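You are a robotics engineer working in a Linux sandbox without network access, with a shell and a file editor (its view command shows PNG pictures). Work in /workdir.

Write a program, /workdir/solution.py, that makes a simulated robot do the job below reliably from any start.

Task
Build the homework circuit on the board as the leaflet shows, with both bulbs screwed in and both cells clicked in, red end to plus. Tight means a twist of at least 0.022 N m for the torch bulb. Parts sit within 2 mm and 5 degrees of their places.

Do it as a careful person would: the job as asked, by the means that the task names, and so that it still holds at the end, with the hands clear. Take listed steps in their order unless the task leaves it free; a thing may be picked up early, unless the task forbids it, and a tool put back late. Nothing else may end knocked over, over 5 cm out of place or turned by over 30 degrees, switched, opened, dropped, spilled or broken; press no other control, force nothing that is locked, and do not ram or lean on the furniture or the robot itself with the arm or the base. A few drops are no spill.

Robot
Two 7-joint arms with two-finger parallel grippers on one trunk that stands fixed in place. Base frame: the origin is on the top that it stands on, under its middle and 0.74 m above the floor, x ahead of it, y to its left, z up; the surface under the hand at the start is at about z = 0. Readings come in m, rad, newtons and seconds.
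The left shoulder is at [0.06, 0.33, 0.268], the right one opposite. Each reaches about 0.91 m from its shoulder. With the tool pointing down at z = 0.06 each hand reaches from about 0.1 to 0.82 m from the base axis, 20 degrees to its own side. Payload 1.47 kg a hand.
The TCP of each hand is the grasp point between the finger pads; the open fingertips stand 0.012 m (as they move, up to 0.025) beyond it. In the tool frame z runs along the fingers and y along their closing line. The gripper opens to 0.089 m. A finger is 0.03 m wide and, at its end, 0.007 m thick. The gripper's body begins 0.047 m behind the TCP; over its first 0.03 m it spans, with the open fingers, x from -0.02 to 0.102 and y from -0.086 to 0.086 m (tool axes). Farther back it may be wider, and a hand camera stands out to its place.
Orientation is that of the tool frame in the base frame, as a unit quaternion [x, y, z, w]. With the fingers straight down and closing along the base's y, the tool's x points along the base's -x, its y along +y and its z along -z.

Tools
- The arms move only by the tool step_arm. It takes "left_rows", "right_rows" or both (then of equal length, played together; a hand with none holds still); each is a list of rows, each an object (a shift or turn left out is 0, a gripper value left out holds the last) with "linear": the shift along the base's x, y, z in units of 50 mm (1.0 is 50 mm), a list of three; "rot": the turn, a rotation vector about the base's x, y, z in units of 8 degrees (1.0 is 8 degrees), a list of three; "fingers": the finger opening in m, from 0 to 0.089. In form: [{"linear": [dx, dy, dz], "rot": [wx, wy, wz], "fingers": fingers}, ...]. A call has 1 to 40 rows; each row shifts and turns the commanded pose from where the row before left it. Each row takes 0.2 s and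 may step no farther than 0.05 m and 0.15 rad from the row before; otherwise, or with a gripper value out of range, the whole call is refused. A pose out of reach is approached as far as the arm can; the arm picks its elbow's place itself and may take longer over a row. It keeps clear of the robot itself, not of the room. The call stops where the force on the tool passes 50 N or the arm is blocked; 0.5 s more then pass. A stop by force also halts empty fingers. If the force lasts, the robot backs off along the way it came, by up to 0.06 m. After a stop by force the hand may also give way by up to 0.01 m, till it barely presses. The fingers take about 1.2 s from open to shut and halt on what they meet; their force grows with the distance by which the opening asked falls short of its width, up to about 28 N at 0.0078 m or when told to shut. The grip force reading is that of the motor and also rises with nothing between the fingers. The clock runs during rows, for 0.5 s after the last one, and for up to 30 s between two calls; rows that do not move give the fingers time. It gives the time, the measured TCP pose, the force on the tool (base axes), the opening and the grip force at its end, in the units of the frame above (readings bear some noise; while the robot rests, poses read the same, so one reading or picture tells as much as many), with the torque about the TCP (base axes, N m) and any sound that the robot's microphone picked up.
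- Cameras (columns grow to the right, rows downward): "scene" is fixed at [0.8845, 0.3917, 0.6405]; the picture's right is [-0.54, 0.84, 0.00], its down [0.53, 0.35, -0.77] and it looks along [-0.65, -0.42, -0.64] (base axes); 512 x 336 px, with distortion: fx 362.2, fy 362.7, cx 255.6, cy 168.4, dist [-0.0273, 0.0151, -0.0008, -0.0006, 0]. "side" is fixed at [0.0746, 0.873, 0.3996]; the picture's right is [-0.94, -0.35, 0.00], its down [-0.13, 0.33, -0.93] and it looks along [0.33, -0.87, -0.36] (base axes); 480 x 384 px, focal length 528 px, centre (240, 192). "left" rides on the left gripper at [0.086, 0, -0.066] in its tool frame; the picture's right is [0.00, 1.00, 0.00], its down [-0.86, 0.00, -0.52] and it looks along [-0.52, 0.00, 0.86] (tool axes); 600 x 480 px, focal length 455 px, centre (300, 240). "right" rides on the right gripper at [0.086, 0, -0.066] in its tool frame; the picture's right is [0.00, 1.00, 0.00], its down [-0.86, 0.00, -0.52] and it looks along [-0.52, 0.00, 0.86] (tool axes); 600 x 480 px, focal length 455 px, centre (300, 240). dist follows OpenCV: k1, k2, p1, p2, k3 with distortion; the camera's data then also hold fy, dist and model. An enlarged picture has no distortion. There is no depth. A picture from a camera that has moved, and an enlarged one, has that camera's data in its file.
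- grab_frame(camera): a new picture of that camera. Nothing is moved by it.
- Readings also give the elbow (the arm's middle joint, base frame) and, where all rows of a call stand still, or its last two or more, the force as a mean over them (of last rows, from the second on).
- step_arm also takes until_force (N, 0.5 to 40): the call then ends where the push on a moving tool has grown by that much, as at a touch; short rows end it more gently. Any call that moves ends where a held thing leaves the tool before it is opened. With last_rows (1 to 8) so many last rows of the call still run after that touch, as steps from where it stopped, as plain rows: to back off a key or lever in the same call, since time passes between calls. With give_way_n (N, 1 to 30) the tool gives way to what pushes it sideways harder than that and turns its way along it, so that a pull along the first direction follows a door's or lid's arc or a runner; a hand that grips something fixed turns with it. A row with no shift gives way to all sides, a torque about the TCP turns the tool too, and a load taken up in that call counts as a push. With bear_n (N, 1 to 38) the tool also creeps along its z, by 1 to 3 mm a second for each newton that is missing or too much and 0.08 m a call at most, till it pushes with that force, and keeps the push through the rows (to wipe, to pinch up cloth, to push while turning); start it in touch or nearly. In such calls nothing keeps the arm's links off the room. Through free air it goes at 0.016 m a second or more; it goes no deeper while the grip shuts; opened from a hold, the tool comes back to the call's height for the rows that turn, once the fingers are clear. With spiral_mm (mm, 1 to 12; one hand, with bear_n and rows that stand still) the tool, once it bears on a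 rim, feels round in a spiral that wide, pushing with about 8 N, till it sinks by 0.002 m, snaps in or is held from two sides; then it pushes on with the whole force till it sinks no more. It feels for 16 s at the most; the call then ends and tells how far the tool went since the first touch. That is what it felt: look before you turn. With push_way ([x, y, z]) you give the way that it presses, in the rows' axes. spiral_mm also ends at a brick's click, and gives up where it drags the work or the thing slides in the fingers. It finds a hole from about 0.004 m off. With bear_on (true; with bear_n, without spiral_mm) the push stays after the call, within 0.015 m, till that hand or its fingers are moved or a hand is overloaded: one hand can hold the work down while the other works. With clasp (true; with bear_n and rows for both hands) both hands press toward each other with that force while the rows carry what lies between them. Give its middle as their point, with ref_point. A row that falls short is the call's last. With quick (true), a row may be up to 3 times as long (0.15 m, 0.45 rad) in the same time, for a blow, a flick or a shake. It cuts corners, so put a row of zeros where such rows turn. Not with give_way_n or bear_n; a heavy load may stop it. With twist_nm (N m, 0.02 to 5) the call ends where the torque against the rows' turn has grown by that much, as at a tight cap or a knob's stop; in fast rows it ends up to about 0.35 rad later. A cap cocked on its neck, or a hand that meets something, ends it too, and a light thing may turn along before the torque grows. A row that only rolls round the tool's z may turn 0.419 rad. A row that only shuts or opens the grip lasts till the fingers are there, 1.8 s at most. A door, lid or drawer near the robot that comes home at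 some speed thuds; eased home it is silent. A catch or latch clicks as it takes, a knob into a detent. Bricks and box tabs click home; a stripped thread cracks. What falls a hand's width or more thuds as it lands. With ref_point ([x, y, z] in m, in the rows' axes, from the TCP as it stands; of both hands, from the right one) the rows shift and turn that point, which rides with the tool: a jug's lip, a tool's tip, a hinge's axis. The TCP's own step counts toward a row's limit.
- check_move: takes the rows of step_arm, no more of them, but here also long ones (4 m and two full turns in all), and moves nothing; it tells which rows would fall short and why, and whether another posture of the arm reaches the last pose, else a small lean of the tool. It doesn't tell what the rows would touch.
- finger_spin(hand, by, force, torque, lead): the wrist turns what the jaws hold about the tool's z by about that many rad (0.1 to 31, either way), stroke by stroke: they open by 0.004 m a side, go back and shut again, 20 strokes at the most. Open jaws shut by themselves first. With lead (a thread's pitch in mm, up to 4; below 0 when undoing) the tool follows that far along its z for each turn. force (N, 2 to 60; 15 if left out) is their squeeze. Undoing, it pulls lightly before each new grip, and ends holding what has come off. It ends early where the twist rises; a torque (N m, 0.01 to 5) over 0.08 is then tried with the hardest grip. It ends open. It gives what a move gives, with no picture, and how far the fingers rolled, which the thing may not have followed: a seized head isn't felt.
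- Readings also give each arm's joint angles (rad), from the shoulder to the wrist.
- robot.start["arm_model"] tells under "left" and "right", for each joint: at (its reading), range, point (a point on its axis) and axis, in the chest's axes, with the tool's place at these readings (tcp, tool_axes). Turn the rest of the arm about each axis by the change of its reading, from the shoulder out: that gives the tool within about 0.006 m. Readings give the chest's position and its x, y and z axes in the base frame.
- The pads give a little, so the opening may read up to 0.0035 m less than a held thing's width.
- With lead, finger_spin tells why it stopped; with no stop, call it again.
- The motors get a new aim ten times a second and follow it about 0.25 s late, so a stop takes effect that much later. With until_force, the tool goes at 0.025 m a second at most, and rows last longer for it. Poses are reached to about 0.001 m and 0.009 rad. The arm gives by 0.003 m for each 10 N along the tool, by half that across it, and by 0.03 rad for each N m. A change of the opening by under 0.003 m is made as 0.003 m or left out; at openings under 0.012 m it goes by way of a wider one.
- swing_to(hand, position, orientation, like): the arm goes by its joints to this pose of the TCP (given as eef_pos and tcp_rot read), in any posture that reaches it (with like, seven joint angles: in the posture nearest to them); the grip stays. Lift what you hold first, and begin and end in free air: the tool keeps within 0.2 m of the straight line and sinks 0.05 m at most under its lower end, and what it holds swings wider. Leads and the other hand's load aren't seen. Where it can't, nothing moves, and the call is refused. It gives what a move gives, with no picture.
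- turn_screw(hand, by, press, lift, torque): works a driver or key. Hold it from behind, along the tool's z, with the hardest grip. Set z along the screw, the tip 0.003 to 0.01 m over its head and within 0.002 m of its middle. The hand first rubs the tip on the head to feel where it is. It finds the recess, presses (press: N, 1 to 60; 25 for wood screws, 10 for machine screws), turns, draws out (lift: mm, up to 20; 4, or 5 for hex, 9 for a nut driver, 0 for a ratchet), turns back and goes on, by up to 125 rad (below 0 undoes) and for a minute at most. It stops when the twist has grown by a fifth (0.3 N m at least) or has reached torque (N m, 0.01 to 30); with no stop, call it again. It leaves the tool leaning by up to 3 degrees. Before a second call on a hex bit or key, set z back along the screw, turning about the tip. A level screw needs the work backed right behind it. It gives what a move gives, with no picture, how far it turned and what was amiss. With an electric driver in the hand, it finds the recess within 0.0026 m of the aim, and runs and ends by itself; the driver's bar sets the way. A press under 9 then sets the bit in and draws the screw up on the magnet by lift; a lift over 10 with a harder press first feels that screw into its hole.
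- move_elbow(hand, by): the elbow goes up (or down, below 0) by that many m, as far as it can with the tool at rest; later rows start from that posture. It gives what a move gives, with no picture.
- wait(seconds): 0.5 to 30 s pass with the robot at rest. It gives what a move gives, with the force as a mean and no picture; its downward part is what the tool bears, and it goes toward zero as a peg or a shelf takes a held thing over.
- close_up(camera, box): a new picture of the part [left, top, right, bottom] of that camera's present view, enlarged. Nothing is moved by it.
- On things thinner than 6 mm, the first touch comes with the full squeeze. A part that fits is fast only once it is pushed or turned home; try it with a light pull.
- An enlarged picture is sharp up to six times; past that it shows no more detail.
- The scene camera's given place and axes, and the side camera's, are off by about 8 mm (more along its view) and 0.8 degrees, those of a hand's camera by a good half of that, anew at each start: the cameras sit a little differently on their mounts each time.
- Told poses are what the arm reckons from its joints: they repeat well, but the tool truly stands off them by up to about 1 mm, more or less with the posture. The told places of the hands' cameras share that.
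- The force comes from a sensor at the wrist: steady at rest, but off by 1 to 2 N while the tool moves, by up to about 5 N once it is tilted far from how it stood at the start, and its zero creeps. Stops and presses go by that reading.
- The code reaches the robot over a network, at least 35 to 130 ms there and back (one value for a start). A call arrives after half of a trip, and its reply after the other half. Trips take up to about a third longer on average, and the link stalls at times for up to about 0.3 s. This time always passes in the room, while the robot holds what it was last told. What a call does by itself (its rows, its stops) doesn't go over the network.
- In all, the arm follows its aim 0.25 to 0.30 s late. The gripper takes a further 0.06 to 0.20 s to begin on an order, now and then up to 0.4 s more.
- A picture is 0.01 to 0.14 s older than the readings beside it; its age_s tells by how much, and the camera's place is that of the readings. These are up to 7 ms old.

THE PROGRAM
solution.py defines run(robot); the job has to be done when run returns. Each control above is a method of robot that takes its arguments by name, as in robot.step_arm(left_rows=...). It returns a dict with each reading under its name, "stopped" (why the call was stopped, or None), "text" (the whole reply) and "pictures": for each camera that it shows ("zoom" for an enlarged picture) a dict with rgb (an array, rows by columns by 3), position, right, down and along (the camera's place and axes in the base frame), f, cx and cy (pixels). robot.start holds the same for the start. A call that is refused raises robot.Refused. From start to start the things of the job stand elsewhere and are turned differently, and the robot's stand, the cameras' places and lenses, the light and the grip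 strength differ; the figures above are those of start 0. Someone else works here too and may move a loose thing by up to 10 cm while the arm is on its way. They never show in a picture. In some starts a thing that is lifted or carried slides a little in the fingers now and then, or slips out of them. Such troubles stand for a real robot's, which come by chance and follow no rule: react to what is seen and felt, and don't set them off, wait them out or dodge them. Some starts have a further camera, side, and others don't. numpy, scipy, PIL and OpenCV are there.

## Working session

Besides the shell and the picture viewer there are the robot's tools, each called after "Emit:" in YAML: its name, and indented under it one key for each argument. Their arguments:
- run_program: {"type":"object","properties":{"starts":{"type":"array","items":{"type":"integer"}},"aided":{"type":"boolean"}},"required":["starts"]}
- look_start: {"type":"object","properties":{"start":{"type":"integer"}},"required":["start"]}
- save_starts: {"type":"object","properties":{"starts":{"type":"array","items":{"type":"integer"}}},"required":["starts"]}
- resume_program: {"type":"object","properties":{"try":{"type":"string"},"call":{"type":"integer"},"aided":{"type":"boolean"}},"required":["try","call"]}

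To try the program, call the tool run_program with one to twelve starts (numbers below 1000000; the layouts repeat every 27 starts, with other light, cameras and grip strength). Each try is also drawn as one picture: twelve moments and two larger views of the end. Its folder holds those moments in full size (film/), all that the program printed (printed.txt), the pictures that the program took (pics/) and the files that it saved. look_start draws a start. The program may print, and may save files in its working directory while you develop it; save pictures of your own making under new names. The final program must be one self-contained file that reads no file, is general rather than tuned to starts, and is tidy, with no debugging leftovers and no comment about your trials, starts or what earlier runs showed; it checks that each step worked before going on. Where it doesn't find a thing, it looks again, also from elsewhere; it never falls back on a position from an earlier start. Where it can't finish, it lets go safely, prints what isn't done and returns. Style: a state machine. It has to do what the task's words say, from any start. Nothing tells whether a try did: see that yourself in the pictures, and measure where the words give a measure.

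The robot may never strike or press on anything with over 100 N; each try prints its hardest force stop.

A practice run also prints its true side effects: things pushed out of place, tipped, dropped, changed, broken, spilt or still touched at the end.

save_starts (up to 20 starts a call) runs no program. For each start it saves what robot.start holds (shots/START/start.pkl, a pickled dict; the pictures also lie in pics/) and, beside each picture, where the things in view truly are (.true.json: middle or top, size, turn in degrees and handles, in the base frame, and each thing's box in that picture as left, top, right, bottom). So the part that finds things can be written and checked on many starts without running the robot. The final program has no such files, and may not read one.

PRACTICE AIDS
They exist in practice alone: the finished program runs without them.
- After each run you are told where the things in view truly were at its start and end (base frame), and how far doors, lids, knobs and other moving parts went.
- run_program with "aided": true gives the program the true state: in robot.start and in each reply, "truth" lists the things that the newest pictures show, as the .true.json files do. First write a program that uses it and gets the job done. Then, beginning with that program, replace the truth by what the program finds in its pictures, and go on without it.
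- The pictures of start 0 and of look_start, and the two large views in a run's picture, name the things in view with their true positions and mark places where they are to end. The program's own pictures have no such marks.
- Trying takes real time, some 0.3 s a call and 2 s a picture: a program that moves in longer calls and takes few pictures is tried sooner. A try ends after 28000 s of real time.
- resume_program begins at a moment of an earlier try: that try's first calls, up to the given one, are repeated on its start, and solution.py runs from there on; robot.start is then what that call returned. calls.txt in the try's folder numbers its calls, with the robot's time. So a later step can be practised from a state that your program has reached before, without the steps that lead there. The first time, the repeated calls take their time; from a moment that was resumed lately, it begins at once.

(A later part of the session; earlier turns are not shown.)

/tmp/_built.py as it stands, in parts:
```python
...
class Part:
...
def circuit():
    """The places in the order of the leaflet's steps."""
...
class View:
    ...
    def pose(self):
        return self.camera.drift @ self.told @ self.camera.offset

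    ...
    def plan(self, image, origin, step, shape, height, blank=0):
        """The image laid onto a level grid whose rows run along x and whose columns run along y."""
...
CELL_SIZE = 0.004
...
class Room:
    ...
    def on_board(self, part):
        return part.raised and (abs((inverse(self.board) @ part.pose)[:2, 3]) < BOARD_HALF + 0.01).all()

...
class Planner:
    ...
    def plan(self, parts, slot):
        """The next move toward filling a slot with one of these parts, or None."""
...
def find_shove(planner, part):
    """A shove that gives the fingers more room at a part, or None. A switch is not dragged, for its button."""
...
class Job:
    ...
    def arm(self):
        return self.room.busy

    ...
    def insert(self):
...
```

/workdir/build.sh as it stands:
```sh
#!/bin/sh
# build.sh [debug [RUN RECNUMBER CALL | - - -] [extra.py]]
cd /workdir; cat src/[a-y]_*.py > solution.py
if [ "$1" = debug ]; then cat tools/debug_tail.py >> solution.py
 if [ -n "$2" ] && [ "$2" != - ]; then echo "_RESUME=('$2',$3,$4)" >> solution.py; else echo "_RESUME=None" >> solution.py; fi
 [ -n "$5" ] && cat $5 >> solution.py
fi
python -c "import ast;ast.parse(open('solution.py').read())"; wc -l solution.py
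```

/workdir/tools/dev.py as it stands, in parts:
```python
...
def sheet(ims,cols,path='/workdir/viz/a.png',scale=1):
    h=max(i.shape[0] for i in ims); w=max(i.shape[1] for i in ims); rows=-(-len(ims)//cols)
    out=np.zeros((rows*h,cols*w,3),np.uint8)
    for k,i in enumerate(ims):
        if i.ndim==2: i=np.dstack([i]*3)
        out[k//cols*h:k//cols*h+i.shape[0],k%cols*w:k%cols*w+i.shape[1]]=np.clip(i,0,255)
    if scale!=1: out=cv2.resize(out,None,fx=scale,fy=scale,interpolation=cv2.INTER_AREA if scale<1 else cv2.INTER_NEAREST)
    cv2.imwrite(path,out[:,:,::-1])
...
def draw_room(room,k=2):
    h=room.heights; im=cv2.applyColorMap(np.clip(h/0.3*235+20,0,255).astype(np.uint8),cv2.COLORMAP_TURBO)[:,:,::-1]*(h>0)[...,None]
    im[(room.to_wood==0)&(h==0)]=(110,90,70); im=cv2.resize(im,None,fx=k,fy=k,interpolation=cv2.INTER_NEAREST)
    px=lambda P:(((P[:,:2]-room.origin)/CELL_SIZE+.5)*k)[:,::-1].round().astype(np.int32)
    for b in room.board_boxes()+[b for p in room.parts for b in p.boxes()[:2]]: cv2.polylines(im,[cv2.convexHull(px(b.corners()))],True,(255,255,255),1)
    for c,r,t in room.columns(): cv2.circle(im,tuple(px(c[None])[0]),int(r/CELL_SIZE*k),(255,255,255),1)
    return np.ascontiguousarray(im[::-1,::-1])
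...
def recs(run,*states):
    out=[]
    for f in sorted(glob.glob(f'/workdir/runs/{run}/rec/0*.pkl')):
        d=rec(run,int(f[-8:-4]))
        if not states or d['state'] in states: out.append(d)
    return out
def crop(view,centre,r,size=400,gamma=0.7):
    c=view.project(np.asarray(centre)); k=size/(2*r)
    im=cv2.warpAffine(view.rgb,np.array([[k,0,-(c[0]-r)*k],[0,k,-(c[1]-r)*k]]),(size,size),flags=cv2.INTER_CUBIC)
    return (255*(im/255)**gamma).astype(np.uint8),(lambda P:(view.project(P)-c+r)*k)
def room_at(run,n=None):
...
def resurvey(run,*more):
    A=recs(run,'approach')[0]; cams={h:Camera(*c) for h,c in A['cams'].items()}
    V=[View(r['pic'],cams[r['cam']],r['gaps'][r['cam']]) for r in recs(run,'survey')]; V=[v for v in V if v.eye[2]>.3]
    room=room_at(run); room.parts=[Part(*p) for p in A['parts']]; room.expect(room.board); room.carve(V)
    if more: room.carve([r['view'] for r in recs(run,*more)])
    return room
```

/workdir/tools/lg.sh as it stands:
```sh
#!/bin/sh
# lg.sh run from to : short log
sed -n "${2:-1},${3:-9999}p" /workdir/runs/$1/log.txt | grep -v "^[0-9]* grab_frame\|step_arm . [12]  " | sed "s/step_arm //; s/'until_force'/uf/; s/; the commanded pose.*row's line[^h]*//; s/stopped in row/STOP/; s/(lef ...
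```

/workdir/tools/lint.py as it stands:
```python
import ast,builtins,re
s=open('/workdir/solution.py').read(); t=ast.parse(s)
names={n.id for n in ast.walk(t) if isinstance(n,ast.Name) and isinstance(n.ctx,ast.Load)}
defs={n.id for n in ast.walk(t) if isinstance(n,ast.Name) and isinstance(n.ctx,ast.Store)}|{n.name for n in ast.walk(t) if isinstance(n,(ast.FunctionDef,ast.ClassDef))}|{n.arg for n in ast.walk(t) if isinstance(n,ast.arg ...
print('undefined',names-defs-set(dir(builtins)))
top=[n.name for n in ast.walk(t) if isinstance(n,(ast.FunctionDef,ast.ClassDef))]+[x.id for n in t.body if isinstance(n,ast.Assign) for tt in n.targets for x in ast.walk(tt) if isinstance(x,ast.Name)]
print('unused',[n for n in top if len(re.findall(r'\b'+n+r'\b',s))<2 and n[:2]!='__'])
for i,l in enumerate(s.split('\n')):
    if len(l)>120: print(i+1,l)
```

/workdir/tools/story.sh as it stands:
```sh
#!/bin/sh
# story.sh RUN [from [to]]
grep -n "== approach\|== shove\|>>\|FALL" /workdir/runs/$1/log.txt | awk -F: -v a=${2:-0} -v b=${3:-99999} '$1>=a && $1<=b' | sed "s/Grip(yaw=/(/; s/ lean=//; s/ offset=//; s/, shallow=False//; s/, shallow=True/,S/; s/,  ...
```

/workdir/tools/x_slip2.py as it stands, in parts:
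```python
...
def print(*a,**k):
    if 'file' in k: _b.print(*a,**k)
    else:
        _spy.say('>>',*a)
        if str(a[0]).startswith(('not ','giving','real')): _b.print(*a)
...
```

```bash
cd /workdir; W=190 tools/lg.sh 041_start599994 381 392; echo; W=190 tools/lg.sh 041_start599994 505 582 | grep -v "board share\|grab_frame\|swing\|== c\|height"; echo;  W=190 tools/lg.sh 041_start599994 647 658
```

```text
== approach t=661 cell left G(0, 0, 0.0, room=0.0045) slot cost 1.4 [ 0.191 -0.071  0.007] -> [0.385 0.02  0.023]
421 swing l [0.436 0.062 0.211] self [0.183, 0.25] dq 0.27
422 swing l [ 0.325 -0.03   0.144] self [0.17, 0.235] dq 0.25
   part cell hits 59/59 sure 1.00 moved [-0.3 -0.2  0. ] [-0. -0.  0.]
== grasp t=675
427 l 15 {uf: 4.0} [0.1912, -0.0711, 0.0341] F [-1.0, 1.1, -0.4] gap 0.0232 0.1 STOP 15 forcehe tool got
>> the fingers did not get hold of the cell

   part cell hits 39/63 sure 0.62 moved [ 0.2  0.2 -0.1] [ 0.   0.1 -0. ]
   part cell hits 55/64 sure 0.86 moved [-0.2  0.2 -3.7] [-0.  0. -0.]
== approach t=859 bulb left G(270, 0, -0.011, room=0.0045) TABLE cost 1.9 [ 0.479 -0.143  0.007] -> [ 0.46  -0.04   0.008]
   part bulb hits 45/47 sure 0.96 moved [ 0.1 -0.3  0. ] [-0.  -0.  -0.2]
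== grasp t=868
559 l 15 {uf: 4.0} [0.4677, -0.142, 0.0285] F [-0.3, 0.6, -1.2] gap 0.0388 0.1 
564 l 7  [0.4677, -0.142, 0.0836] F [0.0, 0.8, -1.0] gap 0.0292 23.4 
== lay_down t=881
567 l 13 {uf: 4.0} [0.4548, -0.0296, 0.0395] F [-0.3, 1.0, -0.7] gap 0.0292 23.0 
568 l 16 {uf: 4.0} [0.4552, -0.0302, 0.0286] F [-0.2, 1.0, -0.3] gap 0.0292 23.6 STOP 15 forcehe tool got
571 l 7  [0.4546, -0.0295, 0.0843] F [-0.2, 0.7, -0.6] gap 0.038 0.0 
== approach t=894 bulb left G(180, 50, 0.0, room=0.0045) slot cost 2.2 [ 0.46  -0.04   0.008] -> [0.315 0.02  0.048]
   part bulb hits 14/48 sure 0.11 moved [ 0.1  3.6 -0. ] [ -0.   -0.  -19.5]
>> the bulb is not where it was
== search t=906
== approach t=959 bulb left G(0, 0, 0.0, room=0.0045) TABLE cost 0.6 [ 0.456 -0.038  0.007] -> [ 0.46  -0.02   0.008]
   part bulb hits 42/42 sure 1.00 moved [0.1 0.  0. ] [ 0. -0. -0.]
== grasp t=981
623 l 15 {uf: 4.0} [0.4573, -0.0375, 0.0293] F [-0.1, 0.4, -0.9] gap 0.024 0.1 
628 l 7  [0.4568, -0.0377, 0.0847] F [-0.1, 0.5, -1.0] gap 0.0148 21.2 
== lay_down t=999
632 l 13 {uf: 4.0} [0.4603, -0.021, 0.0395] F [-0.2, 0.4, -0.8] gap 0.0148 21.3 
633 l 15 {uf: 4.0} [0.461, -0.0214, 0.0293] F [-0.2, 0.4, -0.7] gap 0.0148 20.6 STOP 14 forcehe tool got
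636 l 7  [0.4606, -0.022, 0.0841] F [-0.4, 0.4, -0.8] gap 0.0236 0.0 
== approach t=1012 bulb right G(180, 50, 0.0, room=0.0045) slot cost 3.0 [ 0.46  -0.02   0.008] -> [0.315 0.02  0.048]
   part bulb hits 47/47 sure 1.00 moved [1.5 0.8 0. ] [ 0.  -0.  -0.4]
>> approach: there is no room for the fingers at the bulb
== recover t=1032

== approach t=1221 bulb left G(0, 0, 0.0, room=0.0045) TABLE cost 0.5 [ 0.461 -0.021  0.008] -> [ 0.46  -0.02   0.008]
   part bulb hits 42/42 sure 1.00 moved [-0.7  0.2 -0. ] [-0.  0.  0.]
== grasp t=1229
719 l 15 {uf: 4.0} [0.4611, -0.0213, 0.029] F [0.1, 0.6, -0.9] gap 0.022 0.1 
>> the fingers did not get hold of the bulb
```

```bash
cd /workdir; sed -n 647,660p runs/041_start599994/log.txt | cut -c1-200; echo; grep -h -B3 "did not get hold" runs/03[478]_*/log.txt runs/041_*/log.txt | grep -v "^--" | grep "step_arm\|>>" | sed 's/; the commanded.*//; s/stopped in row/STOP/' | cut -c1-150 | tail -50
```

```text
== approach t=1221 bulb left Grip(yaw=0, lean=0, offset=0.0, shallow=False, room=0.0045) TABLE cost 0.5 [ 0.461 -0.021  0.008] -> [ 0.46  -0.02   0.008]
712 step_arm l 1  [0.3147, 0.0208, 0.1257] F [0.0, 0.6, -0.9] gap 0.022 0.0 
713 step_arm l 2  [0.3147, 0.0208, 0.1257] F [-0.1, 0.5, -0.8] gap 0.022 0.2 
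717 grab_frame left
   part bulb hits 42/42 sure 1.00 moved [-0.7  0.2 -0. ] [-0.  0.  0.]
== grasp t=1229
718 step_arm l 2  [0.4611, -0.0217, 0.0833] F [0.1, 0.5, -0.6] gap 0.022 0.0 
719 step_arm l 15 {'until_force': 4.0} [0.4611, -0.0213, 0.029] F [0.1, 0.6, -0.9] gap 0.022 0.1 
720 step_arm l 1  [0.4611, -0.0213, 0.029] F [0.1, 0.5, -0.9] gap 0.0084 0.1 
721 step_arm l 2  [0.4611, -0.0213, 0.029] F [0.0, 0.6, -0.8] gap 0.0084 0.0 
>> the fingers did not get hold of the bulb
722 step_arm l 1  [0.4611, -0.0213, 0.029] F [0.2, 0.6, -0.9] gap 0.0244 0.1 
723 step_arm l 2  [0.4611, -0.0213, 0.029] F [0.0, 0.6, -0.8] gap 0.0244 0.1 
724 step_arm l 7  [0.4617, -0.0208, 0.0842] F [0.1, 0.7, -0.9] gap 0.0244 0.1 

247 step_arm l 2  [0.1557, -0.2502, 0.0295] F [0.7, -0.8, -0.7] gap 0.0384 0.0 
>> the fingers did not get hold of the holder
270 step_arm r 15 {'until_force': 4.0} [0.2086, 0.1729, 0.0292] F [-0.1, -0.1, -1.1] gap 0.0272 0.0 
271 step_arm r 1  [0.2085, 0.173, 0.0293] F [-0.2, -0.1, -1.1] gap 0.0065 0.0 
272 step_arm r 2  [0.2085, 0.173, 0.0293] F [-0.2, -0.1, -1.0] gap 0.0065 0.0 
>> the fingers did not get hold of the link
704 step_arm r 2  [0.4111, -0.3993, 0.0853] F [-0.3, 0.1, -0.2] gap 0.0223 0.2 
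705 step_arm r 15 {'until_force': 4.0} [0.411, -0.3996, 0.0411] F [-0.3, 1.0, 0.3] gap 0.0221 0.0 STOP 13 (right hand): the force on the tool changed 
>> the fingers did not get hold of the bulb
743 step_arm r 2  [0.4093, -0.4022, 0.0839] F [0.0, 0.3, 0.0] gap 0.0283 0.0 
744 step_arm r 15 {'until_force': 4.0} [0.4095, -0.4015, 0.0456] F [-0.5, -0.1, 0.7] gap 0.0283 0.1 STOP 12 (right hand): the force on the tool change
>> the fingers did not get hold of the bulb
783 step_arm r 2  [0.4108, -0.3996, 0.0853] F [-0.4, 0.1, -0.1] gap 0.0208 0.0 
784 step_arm r 15 {'until_force': 4.0} [0.4109, -0.3991, 0.0402] F [0.1, 0.6, 0.7] gap 0.0208 0.2 STOP 14 (right hand): the force on the tool changed 
>> the fingers did not get hold of the bulb
823 step_arm r 2  [0.4132, -0.3945, 0.0844] F [-0.5, 0.0, 0.2] gap 0.024 0.3 
824 step_arm r 15 {'until_force': 4.0} [0.4138, -0.3932, 0.0314] F [-0.6, 0.3, 0.6] gap 0.024 0.3 STOP 15 (right hand): the force on the tool changed 
>> the fingers did not get hold of the bulb
194 step_arm l 15 {'until_force': 4.0} [0.2188, 0.0148, 0.0302] F [0.2, -0.1, -0.2] gap 0.0273 0.1 
195 step_arm l 1  [0.2187, 0.0148, 0.0301] F [0.1, 0.0, -0.2] gap 0.0066 0.0 
196 step_arm l 2  [0.2187, 0.0148, 0.0301] F [0.0, -0.2, -0.2] gap 0.0066 0.0 
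>> the fingers did not get hold of the holder
504 step_arm r 2  [0.376, 0.1059, 0.0841] F [-0.4, -1.5, -0.8] gap 0.0589 0.0 
505 step_arm r 15 {'until_force': 4.0} [0.3758, 0.1074, 0.0348] F [-0.4, 1.1, -1.6] gap 0.0589 0.0 STOP 14 (right hand): the force on the tool changed
>> the fingers did not get hold of the cell
416 step_arm l 15 {'until_force': 4.0} [0.1331, -0.0758, 0.0282] F [-0.3, -0.1, 0.1] gap 0.0232 0.1 
417 step_arm l 1  [0.1332, -0.0758, 0.0282] F [-0.3, -0.1, 0.2] gap 0.0025 0.1 
418 step_arm l 2  [0.1332, -0.0759, 0.0282] F [-0.4, 0.0, 0.1] gap 0.0025 0.2 
>> the fingers did not get hold of the cell
328 step_arm l 15 {'until_force': 4.0} [0.3526, 0.0972, 0.0289] F [-0.1, -0.4, 0.2] gap 0.0272 0.0 
329 step_arm l 1  [0.3526, 0.0973, 0.0289] F [-0.1, -0.5, 0.2] gap 0.0069 0.1 
330 step_arm l 2  [0.3526, 0.0972, 0.029] F [-0.2, -0.3, 0.2] gap 0.0069 0.0 
>> the fingers did not get hold of the link
579 step_arm r 2  [0.3923, -0.3392, 0.0907] F [0.2, 0.0, -0.3] gap 0.0218 0.0 
580 step_arm r 15 {'until_force': 4.0} [0.3924, -0.3388, 0.0382] F [0.1, -0.1, -0.1] gap 0.0226 0.1 STOP 15 (right hand): the force on the tool change
>> the fingers did not get hold of the bulb
148 step_arm r 15 {'until_force': 4.0} [0.146, 0.0519, 0.029] F [0.0, 0.5, -0.1] gap 0.0268 0.3 
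149 step_arm r 1  [0.146, 0.0518, 0.029] F [-0.1, 0.3, 0.0] gap 0.0056 0.1 
150 step_arm r 2  [0.146, 0.0518, 0.029] F [0.0, 0.3, 0.0] gap 0.0056 0.2 
>> the fingers did not get hold of the switch
426 step_arm l 2  [0.1916, -0.0713, 0.0835] F [-0.1, 0.8, -1.0] gap 0.0232 0.1 
427 step_arm l 15 {'until_force': 4.0} [0.1912, -0.0711, 0.0341] F [-1.0, 1.1, -0.4] gap 0.0232 0.1 STOP 15 (left hand): the force on the tool changed
>> the fingers did not get hold of the cell
719 step_arm l 15 {'until_force': 4.0} [0.4611, -0.0213, 0.029] F [0.1, 0.6, -0.9] gap 0.022 0.1 
720 step_arm l 1  [0.4611, -0.0213, 0.029] F [0.1, 0.5, -0.9] gap 0.0084 0.1 
721 step_arm l 2  [0.4611, -0.0213, 0.029] F [0.0, 0.6, -0.8] gap 0.0084 0.0 
>> the fingers did not get hold of the bulb
618 step_arm r 2  [0.4127, -0.3941, 0.0838] F [0.2, 0.1, -0.2] gap 0.0241 0.1 
619 step_arm r 15 {'until_force': 4.0} [0.4134, -0.3934, 0.0307] F [-0.1, 0.6, 0.1] gap 0.0241 0.1 STOP 15 (right hand): the force on the tool changed
>> the fingers did not get hold of the bulb
```

```bash
cd /workdir; ./build.sh; python tools/lint.py; ./build.sh debug
```

```text
2408 solution.py
undefined set()
unused []
2510 solution.py
```

Emit:
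run_program:
  starts: [725627,924894,406900,93350,179076,794326,766949,150621,452860,187505,778185,131590]

```text
start 725627: the program ran to its end; ended at 1336 s after 755 calls; force stops 0; side effects: none; picture: runs/042_start725627/film.png
truly, at the start (base frame, m): blue link middle [0.11, 0.207, 0.008], turned 60.0 degrees; blue link middle [0.453, 0.194, 0.008], turned 77.0 degrees; blue link middle [0.146, 0.031, 0.008], turned 177.0 degrees; blue link middle [0.017, 0.223, 0.008], turned 95.0 degrees; blue link middle [0.209, 0.213, 0.008], turned -171.0 degrees; red switch block middle [0.557, -0.281, 0.014], turned 85.0 degrees; green resistor block middle [0.387, 0.232, 0.011], turned 112.0 degrees; yellow bulb holder middle [0.26, -0.346, 0.013], turned -160.0 degrees; yellow bulb holder middle [0.154, -0.253, 0.013], turned -44.0 degrees; torch bulb middle [0.461, 0.087, 0.007], turned -39.0 degrees; red-tipped cell middle [0.308, -0.187, 0.007], turned 90.0 degrees; torch bulb middle [0.296, -0.246, 0.007], turned -96.0 degrees; red-tipped cell middle [0.173, -0.142, 0.007], turned 151.0 degrees; circuit leaflet middle [0.601, -0.023, 0.133], turned -88.0 degrees; wooden push knob middle [0.365, 0.425, 0.017], turned -90.0 degrees; white piston middle [0.34, 0.515, 0.066], turned -90.0 degrees
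truly, at the end (base frame, m): blue link middle [0.315, -0.05, 0.02], turned -90.0 degrees; blue link middle [0.315, 0.09, 0.02], turned -90.0 degrees; blue link middle [0.35, 0.125, 0.02], turned 180.0 degrees; blue link middle [0.35, -0.085, 0.02], turned 0.0 degrees; blue link middle [0.28, 0.055, 0.02], turned 180.0 degrees; red switch block middle [0.385, -0.05, 0.026], turned -90.0 degrees; green resistor block middle [0.28, -0.015, 0.023], turned 180.0 degrees; yellow bulb holder middle [0.315, 0.019, 0.025], turned 90.0 degrees; yellow bulb holder middle [0.245, 0.02, 0.025], turned 91.0 degrees; torch bulb middle [0.315, 0.019, 0.043], turned -28.0 degrees; red-tipped cell middle [0.385, 0.02, 0.023], turned -90.0 degrees; torch bulb middle [0.245, 0.02, 0.043], turned 151.0 degrees; red-tipped cell middle [0.385, 0.09, 0.023], turned -90.0 degrees; steel barrel middle [0.245, 0.515, 0.045], turned -90.0 degrees; red crossbar middle [0.212, 0.87, 0.007], turned -90.0 degrees
real 1420 s, 755 calls, 121 pictures

start 924894: the program ran to its end; ended at 1336 s after 761 calls; force stops 0; side effects: none; picture: runs/042_start924894/film.png
truly, at the start (base frame, m): blue link middle [0.107, 0.063, 0.008], turned 44.0 degrees; blue link middle [0.369, 0.275, 0.008], turned -152.0 degrees; blue link middle [0.072, 0.178, 0.008], turned -127.0 degrees; blue link middle [0.381, 0.215, 0.008], turned 169.0 degrees; blue link middle [0.16, 0.238, 0.008], turned 66.0 degrees; red switch block middle [0.246, -0.14, 0.014], turned -65.0 degrees; green resistor block middle [0.296, 0.331, 0.011], turned 8.0 degrees; yellow bulb holder middle [0.106, -0.243, 0.013], turned -3.0 degrees; yellow bulb holder middle [0.082, -0.055, 0.013], turned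 -177.0 degrees; torch bulb middle [0.186, -0.126, 0.007], turned -87.0 degrees; red-tipped cell middle [0.065, -0.196, 0.007], turned -140.0 degrees; torch bulb middle [0.564, -0.19, 0.007], turned -79.0 degrees; red-tipped cell middle [0.361, -0.078, 0.007], turned 25.0 degrees; circuit leaflet middle [0.557, 0.115, 0.133], turned -87.0 degrees; wooden push knob middle [0.315, 0.475, 0.017], turned -90.0 degrees; bulb and cell rack middle [0.363, -0.189, 0.007], turned -99.0 degrees
truly, at the end (base frame, m): blue link middle [0.23, 0.105, 0.02], turned 0.0 degrees; blue link middle [0.3, 0.175, 0.02], turned 180.0 degrees; blue link middle [0.265, 0.0, 0.02], turned -90.0 degrees; blue link middle [0.265, 0.14, 0.02], turned 90.0 degrees; blue link middle [0.3, -0.035, 0.02], turned 180.0 degrees; red switch block middle [0.335, 0.0, 0.026], turned 90.0 degrees; green resistor block middle [0.23, 0.035, 0.023], turned 180.0 degrees; yellow bulb holder middle [0.195, 0.07, 0.025], turned -89.0 degrees; yellow bulb holder middle [0.265, 0.07, 0.025], turned 90.0 degrees; torch bulb middle [0.265, 0.07, 0.043], turned 11.0 degrees; red-tipped cell middle [0.335, 0.07, 0.023], turned -90.0 degrees; torch bulb middle [0.195, 0.07, 0.043], turned -71.0 degrees; red-tipped cell middle [0.335, 0.14, 0.023], turned -90.0 degrees; steel barrel middle [0.195, 0.565, 0.045], turned -90.0 degrees; white piston middle [0.29, 0.565, 0.066], turned -90.0 degrees
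real 1405 s, 761 calls, 117 pictures

start 406900: the program ran to its end; ended at 1241 s after 723 calls; force stops 0; side effects: none; picture: runs/042_start406900/film.png
truly, at the start (base frame, m): blue link middle [0.411, 0.302, 0.008], turned -164.0 degrees; blue link middle [0.167, -0.048, 0.008], turned 60.0 degrees; blue link middle [0.206, 0.284, 0.008], turned 63.0 degrees; blue link middle [0.474, 0.235, 0.008], turned -116.0 degrees; blue link middle [0.484, 0.38, 0.008], turned 102.0 degrees; red switch block middle [0.229, -0.214, 0.014], turned 8.0 degrees; green resistor block middle [0.312, 0.267, 0.011], turned -124.0 degrees; yellow bulb holder middle [0.138, -0.119, 0.013], turned 41.0 degrees; yellow bulb holder middle [0.294, -0.27, 0.013], turned -59.0 degrees; torch bulb middle [0.424, 0.024, 0.007], turned -19.0 degrees; red-tipped cell middle [0.308, -0.115, 0.007], turned -64.0 degrees; torch bulb middle [0.395, -0.263, 0.007], turned 106.0 degrees; red-tipped cell middle [0.196, 0.089, 0.007], turned -90.0 degrees; circuit leaflet middle [0.598, -0.027, 0.133], turned -91.0 degrees; wooden push knob middle [0.365, 0.475, 0.017], turned -90.0 degrees; white piston middle [0.34, 0.565, 0.066], turned -90.0 degrees
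truly, at the end (base frame, m): blue link middle [0.28, 0.105, 0.02], turned -180.0 degrees; blue link middle [0.315, 0.14, 0.02], turned 90.0 degrees; blue link middle [0.35, -0.035, 0.02], turned 0.0 degrees; blue link middle [0.35, 0.175, 0.02], turned 0.0 degrees; blue link middle [0.315, 0.0, 0.02], turned 90.0 degrees; red switch block middle [0.385, 0.0, 0.026], turned 90.0 degrees; green resistor block middle [0.28, 0.035, 0.023], turned 0.0 degrees; yellow bulb holder middle [0.245, 0.07, 0.025], turned 90.0 degrees; yellow bulb holder middle [0.315, 0.07, 0.025], turned -91.0 degrees; torch bulb middle [0.245, 0.07, 0.043], turned -87.0 degrees; red-tipped cell middle [0.385, 0.07, 0.023], turned -90.0 degrees; torch bulb middle [0.315, 0.07, 0.043], turned -49.0 degrees; red-tipped cell middle [0.385, 0.14, 0.023], turned -90.0 degrees; steel barrel middle [0.245, 0.565, 0.045], turned -90.0 degrees; white piston middle [0.34, 0.565, 0.066], turned -90.0 degrees
real 1289 s, 723 calls, 118 pictures

start 93350: the program ran to its end; ended at 1239 s after 723 calls; force stops 0; side effects: none; picture: runs/042_start93350/film.png
truly, at the start (base frame, m): blue link middle [0.291, -0.264, 0.008], turned -56.0 degrees; blue link middle [0.427, 0.094, 0.008], turned -125.0 degrees; blue link middle [0.353, 0.097, 0.008], turned 90.0 degrees; blue link middle [0.276, 0.174, 0.008], turned 92.0 degrees; blue link middle [0.406, 0.239, 0.008], turned -127.0 degrees; red switch block middle [0.128, -0.06, 0.014], turned 171.0 degrees; green resistor block middle [0.131, 0.2, 0.011], turned -173.0 degrees; yellow bulb holder middle [0.161, -0.428, 0.013], turned 154.0 degrees; yellow bulb holder middle [0.258, -0.443, 0.013], turned -123.0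 degrees; torch bulb middle [0.463, -0.138, 0.007], turned 82.0 degrees; red-tipped cell middle [0.111, -0.165, 0.007], turned -36.0 degrees; torch bulb middle [0.113, -0.233, 0.007], turned -97.0 degrees; red-tipped cell middle [0.46, -0.223, 0.007], turned -82.0 degrees; circuit leaflet middle [0.615, -0.08, 0.133], turned -93.0 degrees; bulb and cell rack middle [0.395, -0.323, 0.007], turned -90.0 degrees; wooden push knob middle [0.365, 0.325, 0.017], turned -90.0 degrees
truly, at the end (base frame, m): blue link middle [0.35, -0.185, 0.02], turned -180.0 degrees; blue link middle [0.315, -0.01, 0.02], turned -90.0 degrees; blue link middle [0.28, -0.046, 0.02], turned 0.0 degrees; blue link middle [0.35, 0.025, 0.02], turned 180.0 degrees; blue link middle [0.315, -0.15, 0.02], turned -90.0 degrees; red switch block middle [0.385, -0.15, 0.026], turned -90.0 degrees; green resistor block middle [0.28, -0.115, 0.023], turned 0.0 degrees; yellow bulb holder middle [0.245, -0.08, 0.025], turned -89.0 degrees; yellow bulb holder middle [0.315, -0.08, 0.025], turned -90.0 degrees; torch bulb middle [0.315, -0.08, 0.043], turned -7.0 degrees; red-tipped cell middle [0.385, -0.01, 0.023], turned -90.0 degrees; torch bulb middle [0.245, -0.08, 0.043], turned 75.0 degrees; red-tipped cell middle [0.385, -0.08, 0.023], turned -90.0 degrees; red crossbar middle [0.212, 0.77, 0.007], turned -90.0 degrees
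the resistor is not where it was
there is no way yet to fill the bulb at (-0.070, 0.000) on the board
real 1291 s, 723 calls, 115 pictures

start 179076: the program ran to its end; ended at 1187 s after 650 calls; force stops 0; side effects: none; picture: runs/042_start179076/film.png
truly, at the start (base frame, m): blue link middle [0.077, -0.056, 0.008], turned -58.0 degrees; blue link middle [0.018, 0.191, 0.008], turned -2.0 degrees; blue link middle [0.296, 0.279, 0.008], turned 144.0 degrees; blue link middle [0.111, 0.18, 0.008], turned 109.0 degrees; blue link middle [0.417, 0.119, 0.008], turned -25.0 degrees; red switch block middle [0.494, -0.29, 0.014], turned -115.0 degrees; green resistor block middle [0.368, 0.331, 0.011], turned -177.0 degrees; yellow bulb holder middle [0.169, -0.37, 0.013], turned -168.0 degrees; yellow bulb holder middle [0.415, -0.112, 0.013], turned -17.0 degrees; torch bulb middle [0.433, -0.215, 0.007], turned -167.0 degrees; red-tipped cell middle [0.214, -0.266, 0.007], turned -152.0 degrees; torch bulb middle [0.099, -0.207, 0.007], turned -88.0 degrees; red-tipped cell middle [0.097, -0.117, 0.007], turned 33.0 degrees; circuit leaflet middle [0.566, -0.01, 0.133], turned -89.0 degrees; wooden push knob middle [0.315, 0.425, 0.017], turned -90.0 degrees; bulb and cell rack middle [0.345, -0.223, 0.007], turned -90.0 degrees
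truly, at the end (base frame, m): blue link middle [0.265, -0.05, 0.02], turned -90.0 degrees; blue link middle [0.3, -0.085, 0.02], turned 0.0 degrees; blue link middle [0.3, 0.125, 0.02], turned -180.0 degrees; blue link middle [0.23, 0.055, 0.02], turned -180.0 degrees; blue link middle [0.265, 0.09, 0.02], turned -90.0 degrees; red switch block middle [0.335, -0.051, 0.026], turned -91.0 degrees; green resistor block middle [0.23, -0.015, 0.023], turned 0.0 degrees; yellow bulb holder middle [0.195, 0.02, 0.025], turned -91.0 degrees; yellow bulb holder middle [0.265, 0.02, 0.025], turned 91.0 degrees; torch bulb middle [0.265, 0.02, 0.043], turned -28.0 degrees; red-tipped cell middle [0.335, 0.09, 0.023], turned -90.0 degrees; torch bulb middle [0.195, 0.02, 0.043], turned -77.0 degrees; red-tipped cell middle [0.335, 0.02, 0.023], turned -90.0 degrees; steel barrel middle [0.195, 0.515, 0.045], turned -90.0 degrees; white piston middle [0.29, 0.515, 0.066], turned -90.0 degrees
real 1336 s, 649 calls, 105 pictures

start 794326: the program ran to its end; ended at 1198 s after 677 calls; force stops 0; side effects: none; picture: runs/042_start794326/film.png
truly, at the start (base frame, m): blue link middle [0.288, 0.217, 0.008], turned 165.0 degrees; blue link middle [0.083, 0.2, 0.008], turned 166.0 degrees; blue link middle [0.33, 0.133, 0.008], turned -64.0 degrees; blue link middle [0.19, -0.137, 0.008], turned 104.0 degrees; blue link middle [0.198, 0.097, 0.008], turned -101.0 degrees; red switch block middle [0.294, -0.373, 0.014], turned -62.0 degrees; green resistor block middle [0.41, 0.259, 0.011], turned 131.0 degrees; yellow bulb holder middle [0.274, -0.299, 0.013], turned 23.0 degrees; yellow bulb holder middle [0.52, -0.337, 0.013], turned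 25.0 degrees; torch bulb middle [0.598, -0.354, 0.007], turned -78.0 degrees; red-tipped cell middle [0.109, -0.063, 0.007], turned -98.0 degrees; torch bulb middle [0.205, -0.421, 0.007], turned 62.0 degrees; red-tipped cell middle [0.122, -0.134, 0.007], turned -73.0 degrees; circuit leaflet middle [0.599, 0.007, 0.133], turned -91.0 degrees; bulb and cell rack middle [0.395, -0.323, 0.007], turned -90.0 degrees; wooden push knob middle [0.365, 0.325, 0.017], turned -90.0 degrees
truly, at the end (base frame, m): blue link middle [0.35, 0.025, 0.02], turned 0.0 degrees; blue link middle [0.35, -0.185, 0.02], turned 180.0 degrees; blue link middle [0.315, -0.01, 0.02], turned 90.0 degrees; blue link middle [0.315, -0.15, 0.02], turned 90.0 degrees; blue link middle [0.28, -0.045, 0.02], turned 0.0 degrees; red switch block middle [0.385, -0.15, 0.026], turned 90.0 degrees; green resistor block middle [0.28, -0.115, 0.023], turned 1.0 degrees; yellow bulb holder middle [0.245, -0.08, 0.025], turned 90.0 degrees; yellow bulb holder middle [0.315, -0.08, 0.025], turned 90.0 degrees; torch bulb middle [0.245, -0.08, 0.043], turned 111.0 degrees; red-tipped cell middle [0.385, -0.08, 0.023], turned -90.0 degrees; torch bulb middle [0.315, -0.08, 0.043], turned 26.0 degrees; red-tipped cell middle [0.385, -0.01, 0.023], turned -90.0 degrees
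real 1297 s, 677 calls, 107 pictures

start 766949: the program ran to its end; ended at 992 s after 585 calls; force stops 0; side effects: none; picture: runs/042_start766949/film.png
truly, at the start (base frame, m): blue link middle [0.396, 0.861, 0.008], turned -95.0 degrees; blue link middle [0.249, 0.768, 0.008], turned 74.0 degrees; blue link middle [0.141, 0.54, 0.008], turned -164.0 degrees; blue link middle [0.19, 0.723, 0.008], turned 148.0 degrees; blue link middle [0.434, 0.585, 0.008], turned -103.0 degrees; red switch block middle [0.54, 0.31, 0.014], turned 156.0 degrees; green resistor block middle [0.148, 0.813, 0.011], turned -6.0 degrees; yellow bulb holder middle [0.265, 0.168, 0.013], turned -180.0 degrees; yellow bulb holder middle [0.299, 0.323, 0.013], turned 162.0 degrees; torch bulb middle [0.164, 0.457, 0.007], turned -103.0 degrees; red-tipped cell middle [0.187, 0.336, 0.007], turned -166.0 degrees; torch bulb middle [0.434, 0.405, 0.007], turned -78.0 degrees; red-tipped cell middle [0.283, 0.12, 0.007], turned 47.0 degrees; white plug middle [0.559, 0.11, 0.005], turned 0.0 degrees; green plug middle [0.627, 0.104, 0.005], turned 0.0 degrees; bulb and cell rack middle [0.395, 0.277, 0.007], turned -90.0 degrees
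truly, at the end (base frame, m): blue link middle [0.35, 0.625, 0.02], turned 180.0 degrees; blue link middle [0.316, 0.59, 0.02], turned 90.0 degrees; blue link middle [0.315, 0.45, 0.02], turned -90.0 degrees; blue link middle [0.28, 0.555, 0.02], turned 180.0 degrees; blue link middle [0.35, 0.415, 0.02], turned 180.0 degrees; red switch block middle [0.385, 0.45, 0.026], turned -90.0 degrees; green resistor block middle [0.281, 0.485, 0.023], turned 0.0 degrees; yellow bulb holder middle [0.315, 0.52, 0.025], turned -90.0 degrees; yellow bulb holder middle [0.245, 0.52, 0.025], turned -90.0 degrees; torch bulb middle [0.315, 0.52, 0.043], turned 31.0 degrees; red-tipped cell middle [0.385, 0.59, 0.023], turned -90.0 degrees; torch bulb middle [0.245, 0.52, 0.043], turned 124.0 degrees; red-tipped cell middle [0.385, 0.52, 0.023], turned -90.0 degrees
real 1123 s, 585 calls, 102 pictures

start 150621: the program ran to its end; ended at 1220 s after 715 calls; force stops 0; side effects: none; picture: runs/042_start150621/film.png
truly, at the start (base frame, m): blue link middle [0.35, 0.128, 0.008], turned 155.0 degrees; blue link middle [0.363, 0.199, 0.008], turned -67.0 degrees; blue link middle [0.241, 0.104, 0.008], turned -13.0 degrees; blue link middle [0.159, -0.083, 0.008], turned 133.0 degrees; blue link middle [0.105, 0.154, 0.008], turned -175.0 degrees; red switch block middle [0.169, -0.445, 0.014], turned 134.0 degrees; green resistor block middle [0.1, -0.023, 0.011], turned -167.0 degrees; yellow bulb holder middle [0.092, -0.175, 0.013], turned 14.0 degrees; yellow bulb holder middle [0.342, -0.237, 0.013], turned 1.0 degrees; torch bulb middle [0.387, -0.336, 0.012], turned -34.0 degrees; red-tipped cell middle [0.078, -0.072, 0.007], turned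 163.0 degrees; torch bulb middle [0.2, -0.261, 0.007], turned -144.0 degrees; red-tipped cell middle [0.515, -0.336, 0.007], turned -36.0 degrees; white plug middle [0.559, -0.49, 0.005], turned 0.0 degrees; circuit leaflet middle [0.575, -0.029, 0.133], turned -87.0 degrees; bulb and cell rack middle [0.378, -0.332, 0.007], turned -81.0 degrees
truly, at the end (base frame, m): blue link middle [0.315, -0.01, 0.02], turned -90.0 degrees; blue link middle [0.35, 0.025, 0.02], turned 180.0 degrees; blue link middle [0.315, -0.15, 0.02], turned 90.0 degrees; blue link middle [0.28, -0.045, 0.02], turned 0.0 degrees; blue link middle [0.35, -0.185, 0.02], turned -180.0 degrees; red switch block middle [0.385, -0.15, 0.026], turned -90.0 degrees; green resistor block middle [0.28, -0.115, 0.023], turned 0.0 degrees; yellow bulb holder middle [0.245, -0.08, 0.025], turned -89.0 degrees; yellow bulb holder middle [0.315, -0.08, 0.025], turned -90.0 degrees; torch bulb middle [0.245, -0.08, 0.043], turned 148.0 degrees; red-tipped cell middle [0.385, -0.01, 0.023], turned -90.0 degrees; torch bulb middle [0.315, -0.08, 0.043], turned -34.0 degrees; red-tipped cell middle [0.385, -0.08, 0.023], turned -90.0 degrees
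the fingers did not get hold of the bulb
the fingers did not get hold of the bulb
real 1329 s, 715 calls, 119 pictures

start 452860: the program ran to its end; ended at 1317 s after 799 calls; force stops 0; side effects: none; picture: runs/042_start452860/film.png
truly, at the start (base frame, m): blue link middle [0.234, 0.211, 0.008], turned -150.0 degrees; blue link middle [0.173, 0.079, 0.008], turned -103.0 degrees; blue link middle [0.316, 0.238, 0.008], turned -90.0 degrees; blue link middle [0.324, 0.352, 0.008], turned -143.0 degrees; blue link middle [0.101, 0.219, 0.008], turned 151.0 degrees; red switch block middle [0.114, -0.09, 0.014], turned 93.0 degrees; green resistor block middle [0.441, 0.237, 0.011], turned 15.0 degrees; yellow bulb holder middle [0.309, -0.181, 0.013], turned 37.0 degrees; yellow bulb holder middle [0.23, -0.31, 0.013], turned -21.0 degrees; torch bulb middle [0.453, -0.3, 0.007], turned -71.0 degrees; red-tipped cell middle [0.12, -0.224, 0.007], turned -129.0 degrees; torch bulb middle [0.307, -0.337, 0.007], turned 56.0 degrees; red-tipped cell middle [0.155, 0.009, 0.007], turned -122.0 degrees; wooden push knob middle [0.365, 0.425, 0.017], turned -90.0 degrees; rubber buffer middle [0.3, 0.425, 0.007], turned -90.0 degrees; circuit leaflet middle [0.599, 0.111, 0.133], turned -95.0 degrees
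truly, at the end (base frame, m): blue link middle [0.28, 0.055, 0.02], turned 180.0 degrees; blue link middle [0.315, 0.09, 0.02], turned -90.0 degrees; blue link middle [0.35, 0.125, 0.02], turned 0.0 degrees; blue link middle [0.315, -0.05, 0.02], turned -90.0 degrees; blue link middle [0.35, -0.085, 0.02], turned 0.0 degrees; red switch block middle [0.385, -0.05, 0.026], turned 90.0 degrees; green resistor block middle [0.28, -0.015, 0.023], turned 0.0 degrees; yellow bulb holder middle [0.315, 0.02, 0.025], turned 89.0 degrees; yellow bulb holder middle [0.245, 0.02, 0.025], turned -90.0 degrees; torch bulb middle [0.245, 0.02, 0.043], turned -99.0 degrees; red-tipped cell middle [0.385, 0.09, 0.023], turned -90.0 degrees; torch bulb middle [0.315, 0.02, 0.043], turned -36.0 degrees; red-tipped cell middle [0.385, 0.02, 0.023], turned -90.0 degrees; steel barrel middle [0.245, 0.515, 0.045], turned -90.0 degrees
carry: the left arm did not get to where it was sent: stopped (left hand): the held thing left the tool; the commanded pose is now the measured one
the resistor has slipped out of the fingers
real 1365 s, 799 calls, 133 pictures

start 187505: the program ran to its end; ended at 1108 s after 678 calls; force stops 0; side effects: none; picture: runs/042_start187505/film.png
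truly, at the start (base frame, m): blue link middle [0.363, 0.318, 0.008], turned -62.0 degrees; blue link middle [0.223, 0.223, 0.008], turned -112.0 degrees; blue link middle [0.444, 0.079, 0.008], turned -95.0 degrees; blue link middle [0.16, 0.141, 0.008], turned 10.0 degrees; blue link middle [0.346, 0.246, 0.008], turned -107.0 degrees; red switch block middle [0.298, -0.345, 0.014], turned -50.0 degrees; green resistor block middle [0.09, 0.236, 0.011], turned 145.0 degrees; yellow bulb holder middle [0.154, -0.143, 0.013], turned -65.0 degrees; yellow bulb holder middle [0.155, -0.238, 0.013], turned -118.0 degrees; torch bulb middle [0.453, -0.12, 0.007], turned 58.0 degrees; red-tipped cell middle [0.187, -0.04, 0.007], turned 29.0 degrees; torch bulb middle [0.311, -0.17, 0.007], turned -37.0 degrees; red-tipped cell middle [0.269, -0.208, 0.007], turned 93.0 degrees; wooden push knob middle [0.365, 0.425, 0.017], turned -90.0 degrees; rubber buffer middle [0.3, 0.425, 0.007], turned -90.0 degrees; white piston middle [0.34, 0.515, 0.066], turned -90.0 degrees
truly, at the end (base frame, m): blue link middle [0.28, 0.055, 0.02], turned 0.0 degrees; blue link middle [0.35, -0.085, 0.02], turned 0.0 degrees; blue link middle [0.35, 0.125, 0.02], turned 180.0 degrees; blue link middle [0.315, -0.05, 0.02], turned 90.0 degrees; blue link middle [0.315, 0.09, 0.02], turned -90.0 degrees; red switch block middle [0.385, -0.05, 0.026], turned 90.0 degrees; green resistor block middle [0.28, -0.015, 0.023], turned -180.0 degrees; yellow bulb holder middle [0.315, 0.02, 0.025], turned 91.0 degrees; yellow bulb holder middle [0.245, 0.02, 0.025], turned 90.0 degrees; torch bulb middle [0.245, 0.02, 0.043], turned 85.0 degrees; red-tipped cell middle [0.385, 0.09, 0.023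], turned -90.0 degrees; torch bulb middle [0.315, 0.02, 0.043], turned -18.0 degrees; red-tipped cell middle [0.385, 0.02, 0.023], turned -90.0 degrees; steel barrel middle [0.245, 0.515, 0.045], turned -90.0 degrees
the fingers did not get hold of the link
real 1176 s, 678 calls, 114 pictures

start 778185: the program ran to its end; ended at 1189 s after 676 calls; force stops 0; side effects: none; picture: runs/042_start778185/film.png
truly, at the start (base frame, m): blue link middle [0.266, 0.182, 0.008], turned 31.0 degrees; blue link middle [0.431, 0.014, 0.008], turned 80.0 degrees; blue link middle [0.363, 0.193, 0.008], turned -65.0 degrees; blue link middle [0.196, 0.171, 0.008], turned 45.0 degrees; blue link middle [0.048, 0.155, 0.008], turned -68.0 degrees; red switch block middle [0.256, -0.262, 0.014], turned -141.0 degrees; green resistor block middle [0.125, 0.137, 0.011], turned -79.0 degrees; yellow bulb holder middle [0.152, -0.136, 0.013], turned -140.0 degrees; yellow bulb holder middle [0.062, -0.134, 0.013], turned -126.0 degrees; torch bulb middle [0.18, -0.43, 0.007], turned -172.0 degrees; red-tipped cell middle [0.245, -0.345, 0.007], turned 57.0 degrees; torch bulb middle [0.156, -0.204, 0.007], turned -152.0 degrees; red-tipped cell middle [0.572, -0.396, 0.007], turned 45.0 degrees; bulb and cell rack middle [0.395, -0.323, 0.007], turned -90.0 degrees; white plug middle [0.559, -0.49, 0.005], turned 0.0 degrees; circuit leaflet middle [0.594, -0.065, 0.133], turned -83.0 degrees
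truly, at the end (base frame, m): blue link middle [0.315, -0.01, 0.02], turned -90.0 degrees; blue link middle [0.35, -0.186, 0.02], turned 0.0 degrees; blue link middle [0.35, 0.025, 0.02], turned 0.0 degrees; blue link middle [0.28, -0.045, 0.02], turned 180.0 degrees; blue link middle [0.315, -0.151, 0.02], turned 90.0 degrees; red switch block middle [0.385, -0.15, 0.026], turned -90.0 degrees; green resistor block middle [0.28, -0.115, 0.023], turned 0.0 degrees; yellow bulb holder middle [0.315, -0.08, 0.025], turned 91.0 degrees; yellow bulb holder middle [0.245, -0.08, 0.025], turned -89.0 degrees; torch bulb middle [0.245, -0.08, 0.043], turned 68.0 degrees; red-tipped cell middle [0.385, -0.01, 0.023], turned -90.0 degrees; torch bulb middle [0.315, -0.08, 0.043], turned -10.0 degrees; red-tipped cell middle [0.385, -0.08, 0.023], turned -89.0 degrees
approach: there is no room for the fingers at the bulb
real 1316 s, 675 calls, 109 pictures

start 131590: the program ran to its end; ended at 1150 s after 655 calls; force stops 0; side effects: none; picture: runs/042_start131590/film.png
truly, at the start (base frame, m): blue link middle [0.149, 0.018, 0.008], turned 7.0 degrees; blue link middle [0.149, 0.241, 0.008], turned 114.0 degrees; blue link middle [0.331, 0.103, 0.008], turned 121.0 degrees; blue link middle [0.134, 0.139, 0.008], turned -65.0 degrees; blue link middle [0.169, -0.073, 0.008], turned 65.0 degrees; red switch block middle [0.175, -0.148, 0.014], turned -70.0 degrees; green resistor block middle [0.418, 0.238, 0.011], turned -19.0 degrees; yellow bulb holder middle [0.293, -0.279, 0.013], turned 152.0 degrees; yellow bulb holder middle [0.27, -0.463, 0.013], turned 22.0 degrees; torch bulb middle [0.174, -0.228, 0.007], turned -110.0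 degrees; red-tipped cell middle [0.106, -0.127, 0.007], turned -47.0 degrees; torch bulb middle [0.429, -0.174, 0.007], turned -119.0 degrees; red-tipped cell middle [0.218, -0.352, 0.007], turned 116.0 degrees; bulb and cell rack middle [0.395, -0.323, 0.007], turned -90.0 degrees; white plug middle [0.559, -0.49, 0.005], turned 0.0 degrees; circuit leaflet middle [0.608, -0.067, 0.133], turned -88.0 degrees
truly, at the end (base frame, m): blue link middle [0.28, -0.045, 0.02], turned 1.0 degrees; blue link middle [0.35, -0.185, 0.02], turned 180.0 degrees; blue link middle [0.35, 0.025, 0.02], turned 0.0 degrees; blue link middle [0.315, -0.15, 0.02], turned 90.0 degrees; blue link middle [0.315, -0.01, 0.02], turned 90.0 degrees; red switch block middle [0.385, -0.15, 0.026], turned 90.0 degrees; green resistor block middle [0.28, -0.115, 0.023], turned 180.0 degrees; yellow bulb holder middle [0.315, -0.08, 0.025], turned -91.0 degrees; yellow bulb holder middle [0.245, -0.08, 0.025], turned 90.0 degrees; torch bulb middle [0.315, -0.08, 0.043], turned 28.0 degrees; red-tipped cell middle [0.385, -0.08, 0.023], turned -90.0 degrees; torch bulb middle [0.245, -0.08, 0.043], turned 132.0 degrees; red-tipped cell middle [0.385, -0.01, 0.023], turned -90.0 degrees; red crossbar middle [0.212, 0.77, 0.007], turned -90.0 degrees
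approach: there is no room for the fingers at the bulb
real 1253 s, 655 calls, 104 pictures
```

```bash
cd /workdir; for r in 93350 150621 778185 131590; do echo "#### $r"; tools/story.sh 042_start$r | grep -B2 -A3 ">>" | grep -v "^--\|real "; done
```

```text
#### 93350
53:switch l (180,0,-0.006) slot cost 0.9 [ 0.128 -0.06 0.008] 
89:resistor r (180,-30,-0.006) slot cost 3.4 [0.131 0.201 0.008] 
95:>> the resistor is not where it was
115:resistor r (90,-15,0.0) TABLE cost 4.1 [0.038 0.212 0.008] 
139:resistor l (0,0,0.0) slot cost 0.5 [ 0.16 -0.02 0.008] 
174:holder r (0,30,0.0) slot cost 2.4 [ 0.257 -0.442 0.008] 
487:cell l (180,0,0.0) slot cost 1.1 [ 0.16 -0.12 0.007] 
532:bulb l (180,50,0.0) slot cost 4.3 [ 0.458 -0.134 0.007] 
574:>> there is no way yet to fill the bulb at (-0.070, 0.000) on the board
581:bulb r (0,50,-0.004,n) TABLE cost 4.8 [ 0.107 -0.234 0.007] 
601:bulb r (180,55,0.0) slot cost 1.7 [0.28 0.1 0.008] 
#### 150621
506:bulb r (180,50,0.0) slot cost 2.3 [ 0.16 -0.02 0.008] 
549:bulb r (0,0,0.0,S) TABLE cost 1.7 [ 0.393 -0.339 0.012] 
560:>> the fingers did not get hold of the bulb
578:bulb r (180,0,0.0,S) TABLE cost 1.7 [ 0.383 -0.335 0.011] 
586:>> the fingers did not get hold of the bulb
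604:bulb r (0,0,0.007,S) TABLE cost 1.9 [ 0.377 -0.33 0.011] 
624:bulb r (180,50,0.0) slot cost 2.1 [0.16 0. 0.008] 
#### 778185
441:cell r (0,0,0.0) slot cost 4.4 [ 0.245 -0.345 0.007] 
500:bulb l (90,-15,0.0) TABLE cost 4.0 [ 0.157 -0.211 0.007] 
506:>> approach: there is no room for the fingers at the bulb
509:bulb r (180,-30,0.0) TABLE cost 2.9 [ 0.157 -0.211 0.007] 
529:bulb l (180,50,0.0) slot cost 2.0 [0.28 0.099 0.008] 
572:bulb r (180,-30,0.0) TABLE cost 2.7 [ 0.177 -0.425 0.007] 
592:bulb r (180,55,0.0) slot cost 2.2 [0.3 0.099 0.008] 
#### 131590
487:bulb r (180,50,0.0) slot cost 4.2 [ 0.179 -0.23 0.007] 
531:bulb l (0,0,-0.009) TABLE cost 1.6 [ 0.433 -0.178 0.007] 
537:>> approach: there is no room for the fingers at the bulb
540:bulb l (0,0,-0.011,n) TABLE cost 1.1 [ 0.433 -0.178 0.007] 
560:bulb r (180,50,0.0) slot cost 2.6 [ 0.46 -0.14 0.008] 
```

```bash
cd /workdir/tools; cat > /tmp/d10.py <<'E'
import sys; sys.path.insert(0,"/workdir/tools")
from dev import *
run='042_start93350'
r=recs(run,'make_room')[0]; print(r['n'])
a=resurvey(run); a.parts=[Part(*p) for p in r['parts']]
b=room_at(run,r['n'])
ims=[]
for room in (a,b):
    pl=Planner(room); slot=circuit()[-1]
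    p=[p for p in room.parts if p.kind=='bulb' and not room.on_board(p)][0]
    m=pl.plan([p],slot); print(m and (m.arm.hand,m.grip,m.cost), find_shove(pl,p) is not None)
    im=draw_room(room,6); c=((p.pose[:2,3]-room.origin)/CELL_SIZE*6).astype(int); c=np.array(im.shape[:2])-c
    ims.append(im[c[0]-250:c[0]+250,c[1]-250:c[1]+250])
ims.append(crop(r['view'],p.pose[:3,3],200,500)[0])
sheet(ims,3)
E
python /tmp/d10.py
```

```text
636
None False
('right', Grip(yaw=0, lean=50, offset=0.0, shallow=False, room=0.0028), np.float64(6.242372700571233)) False
```

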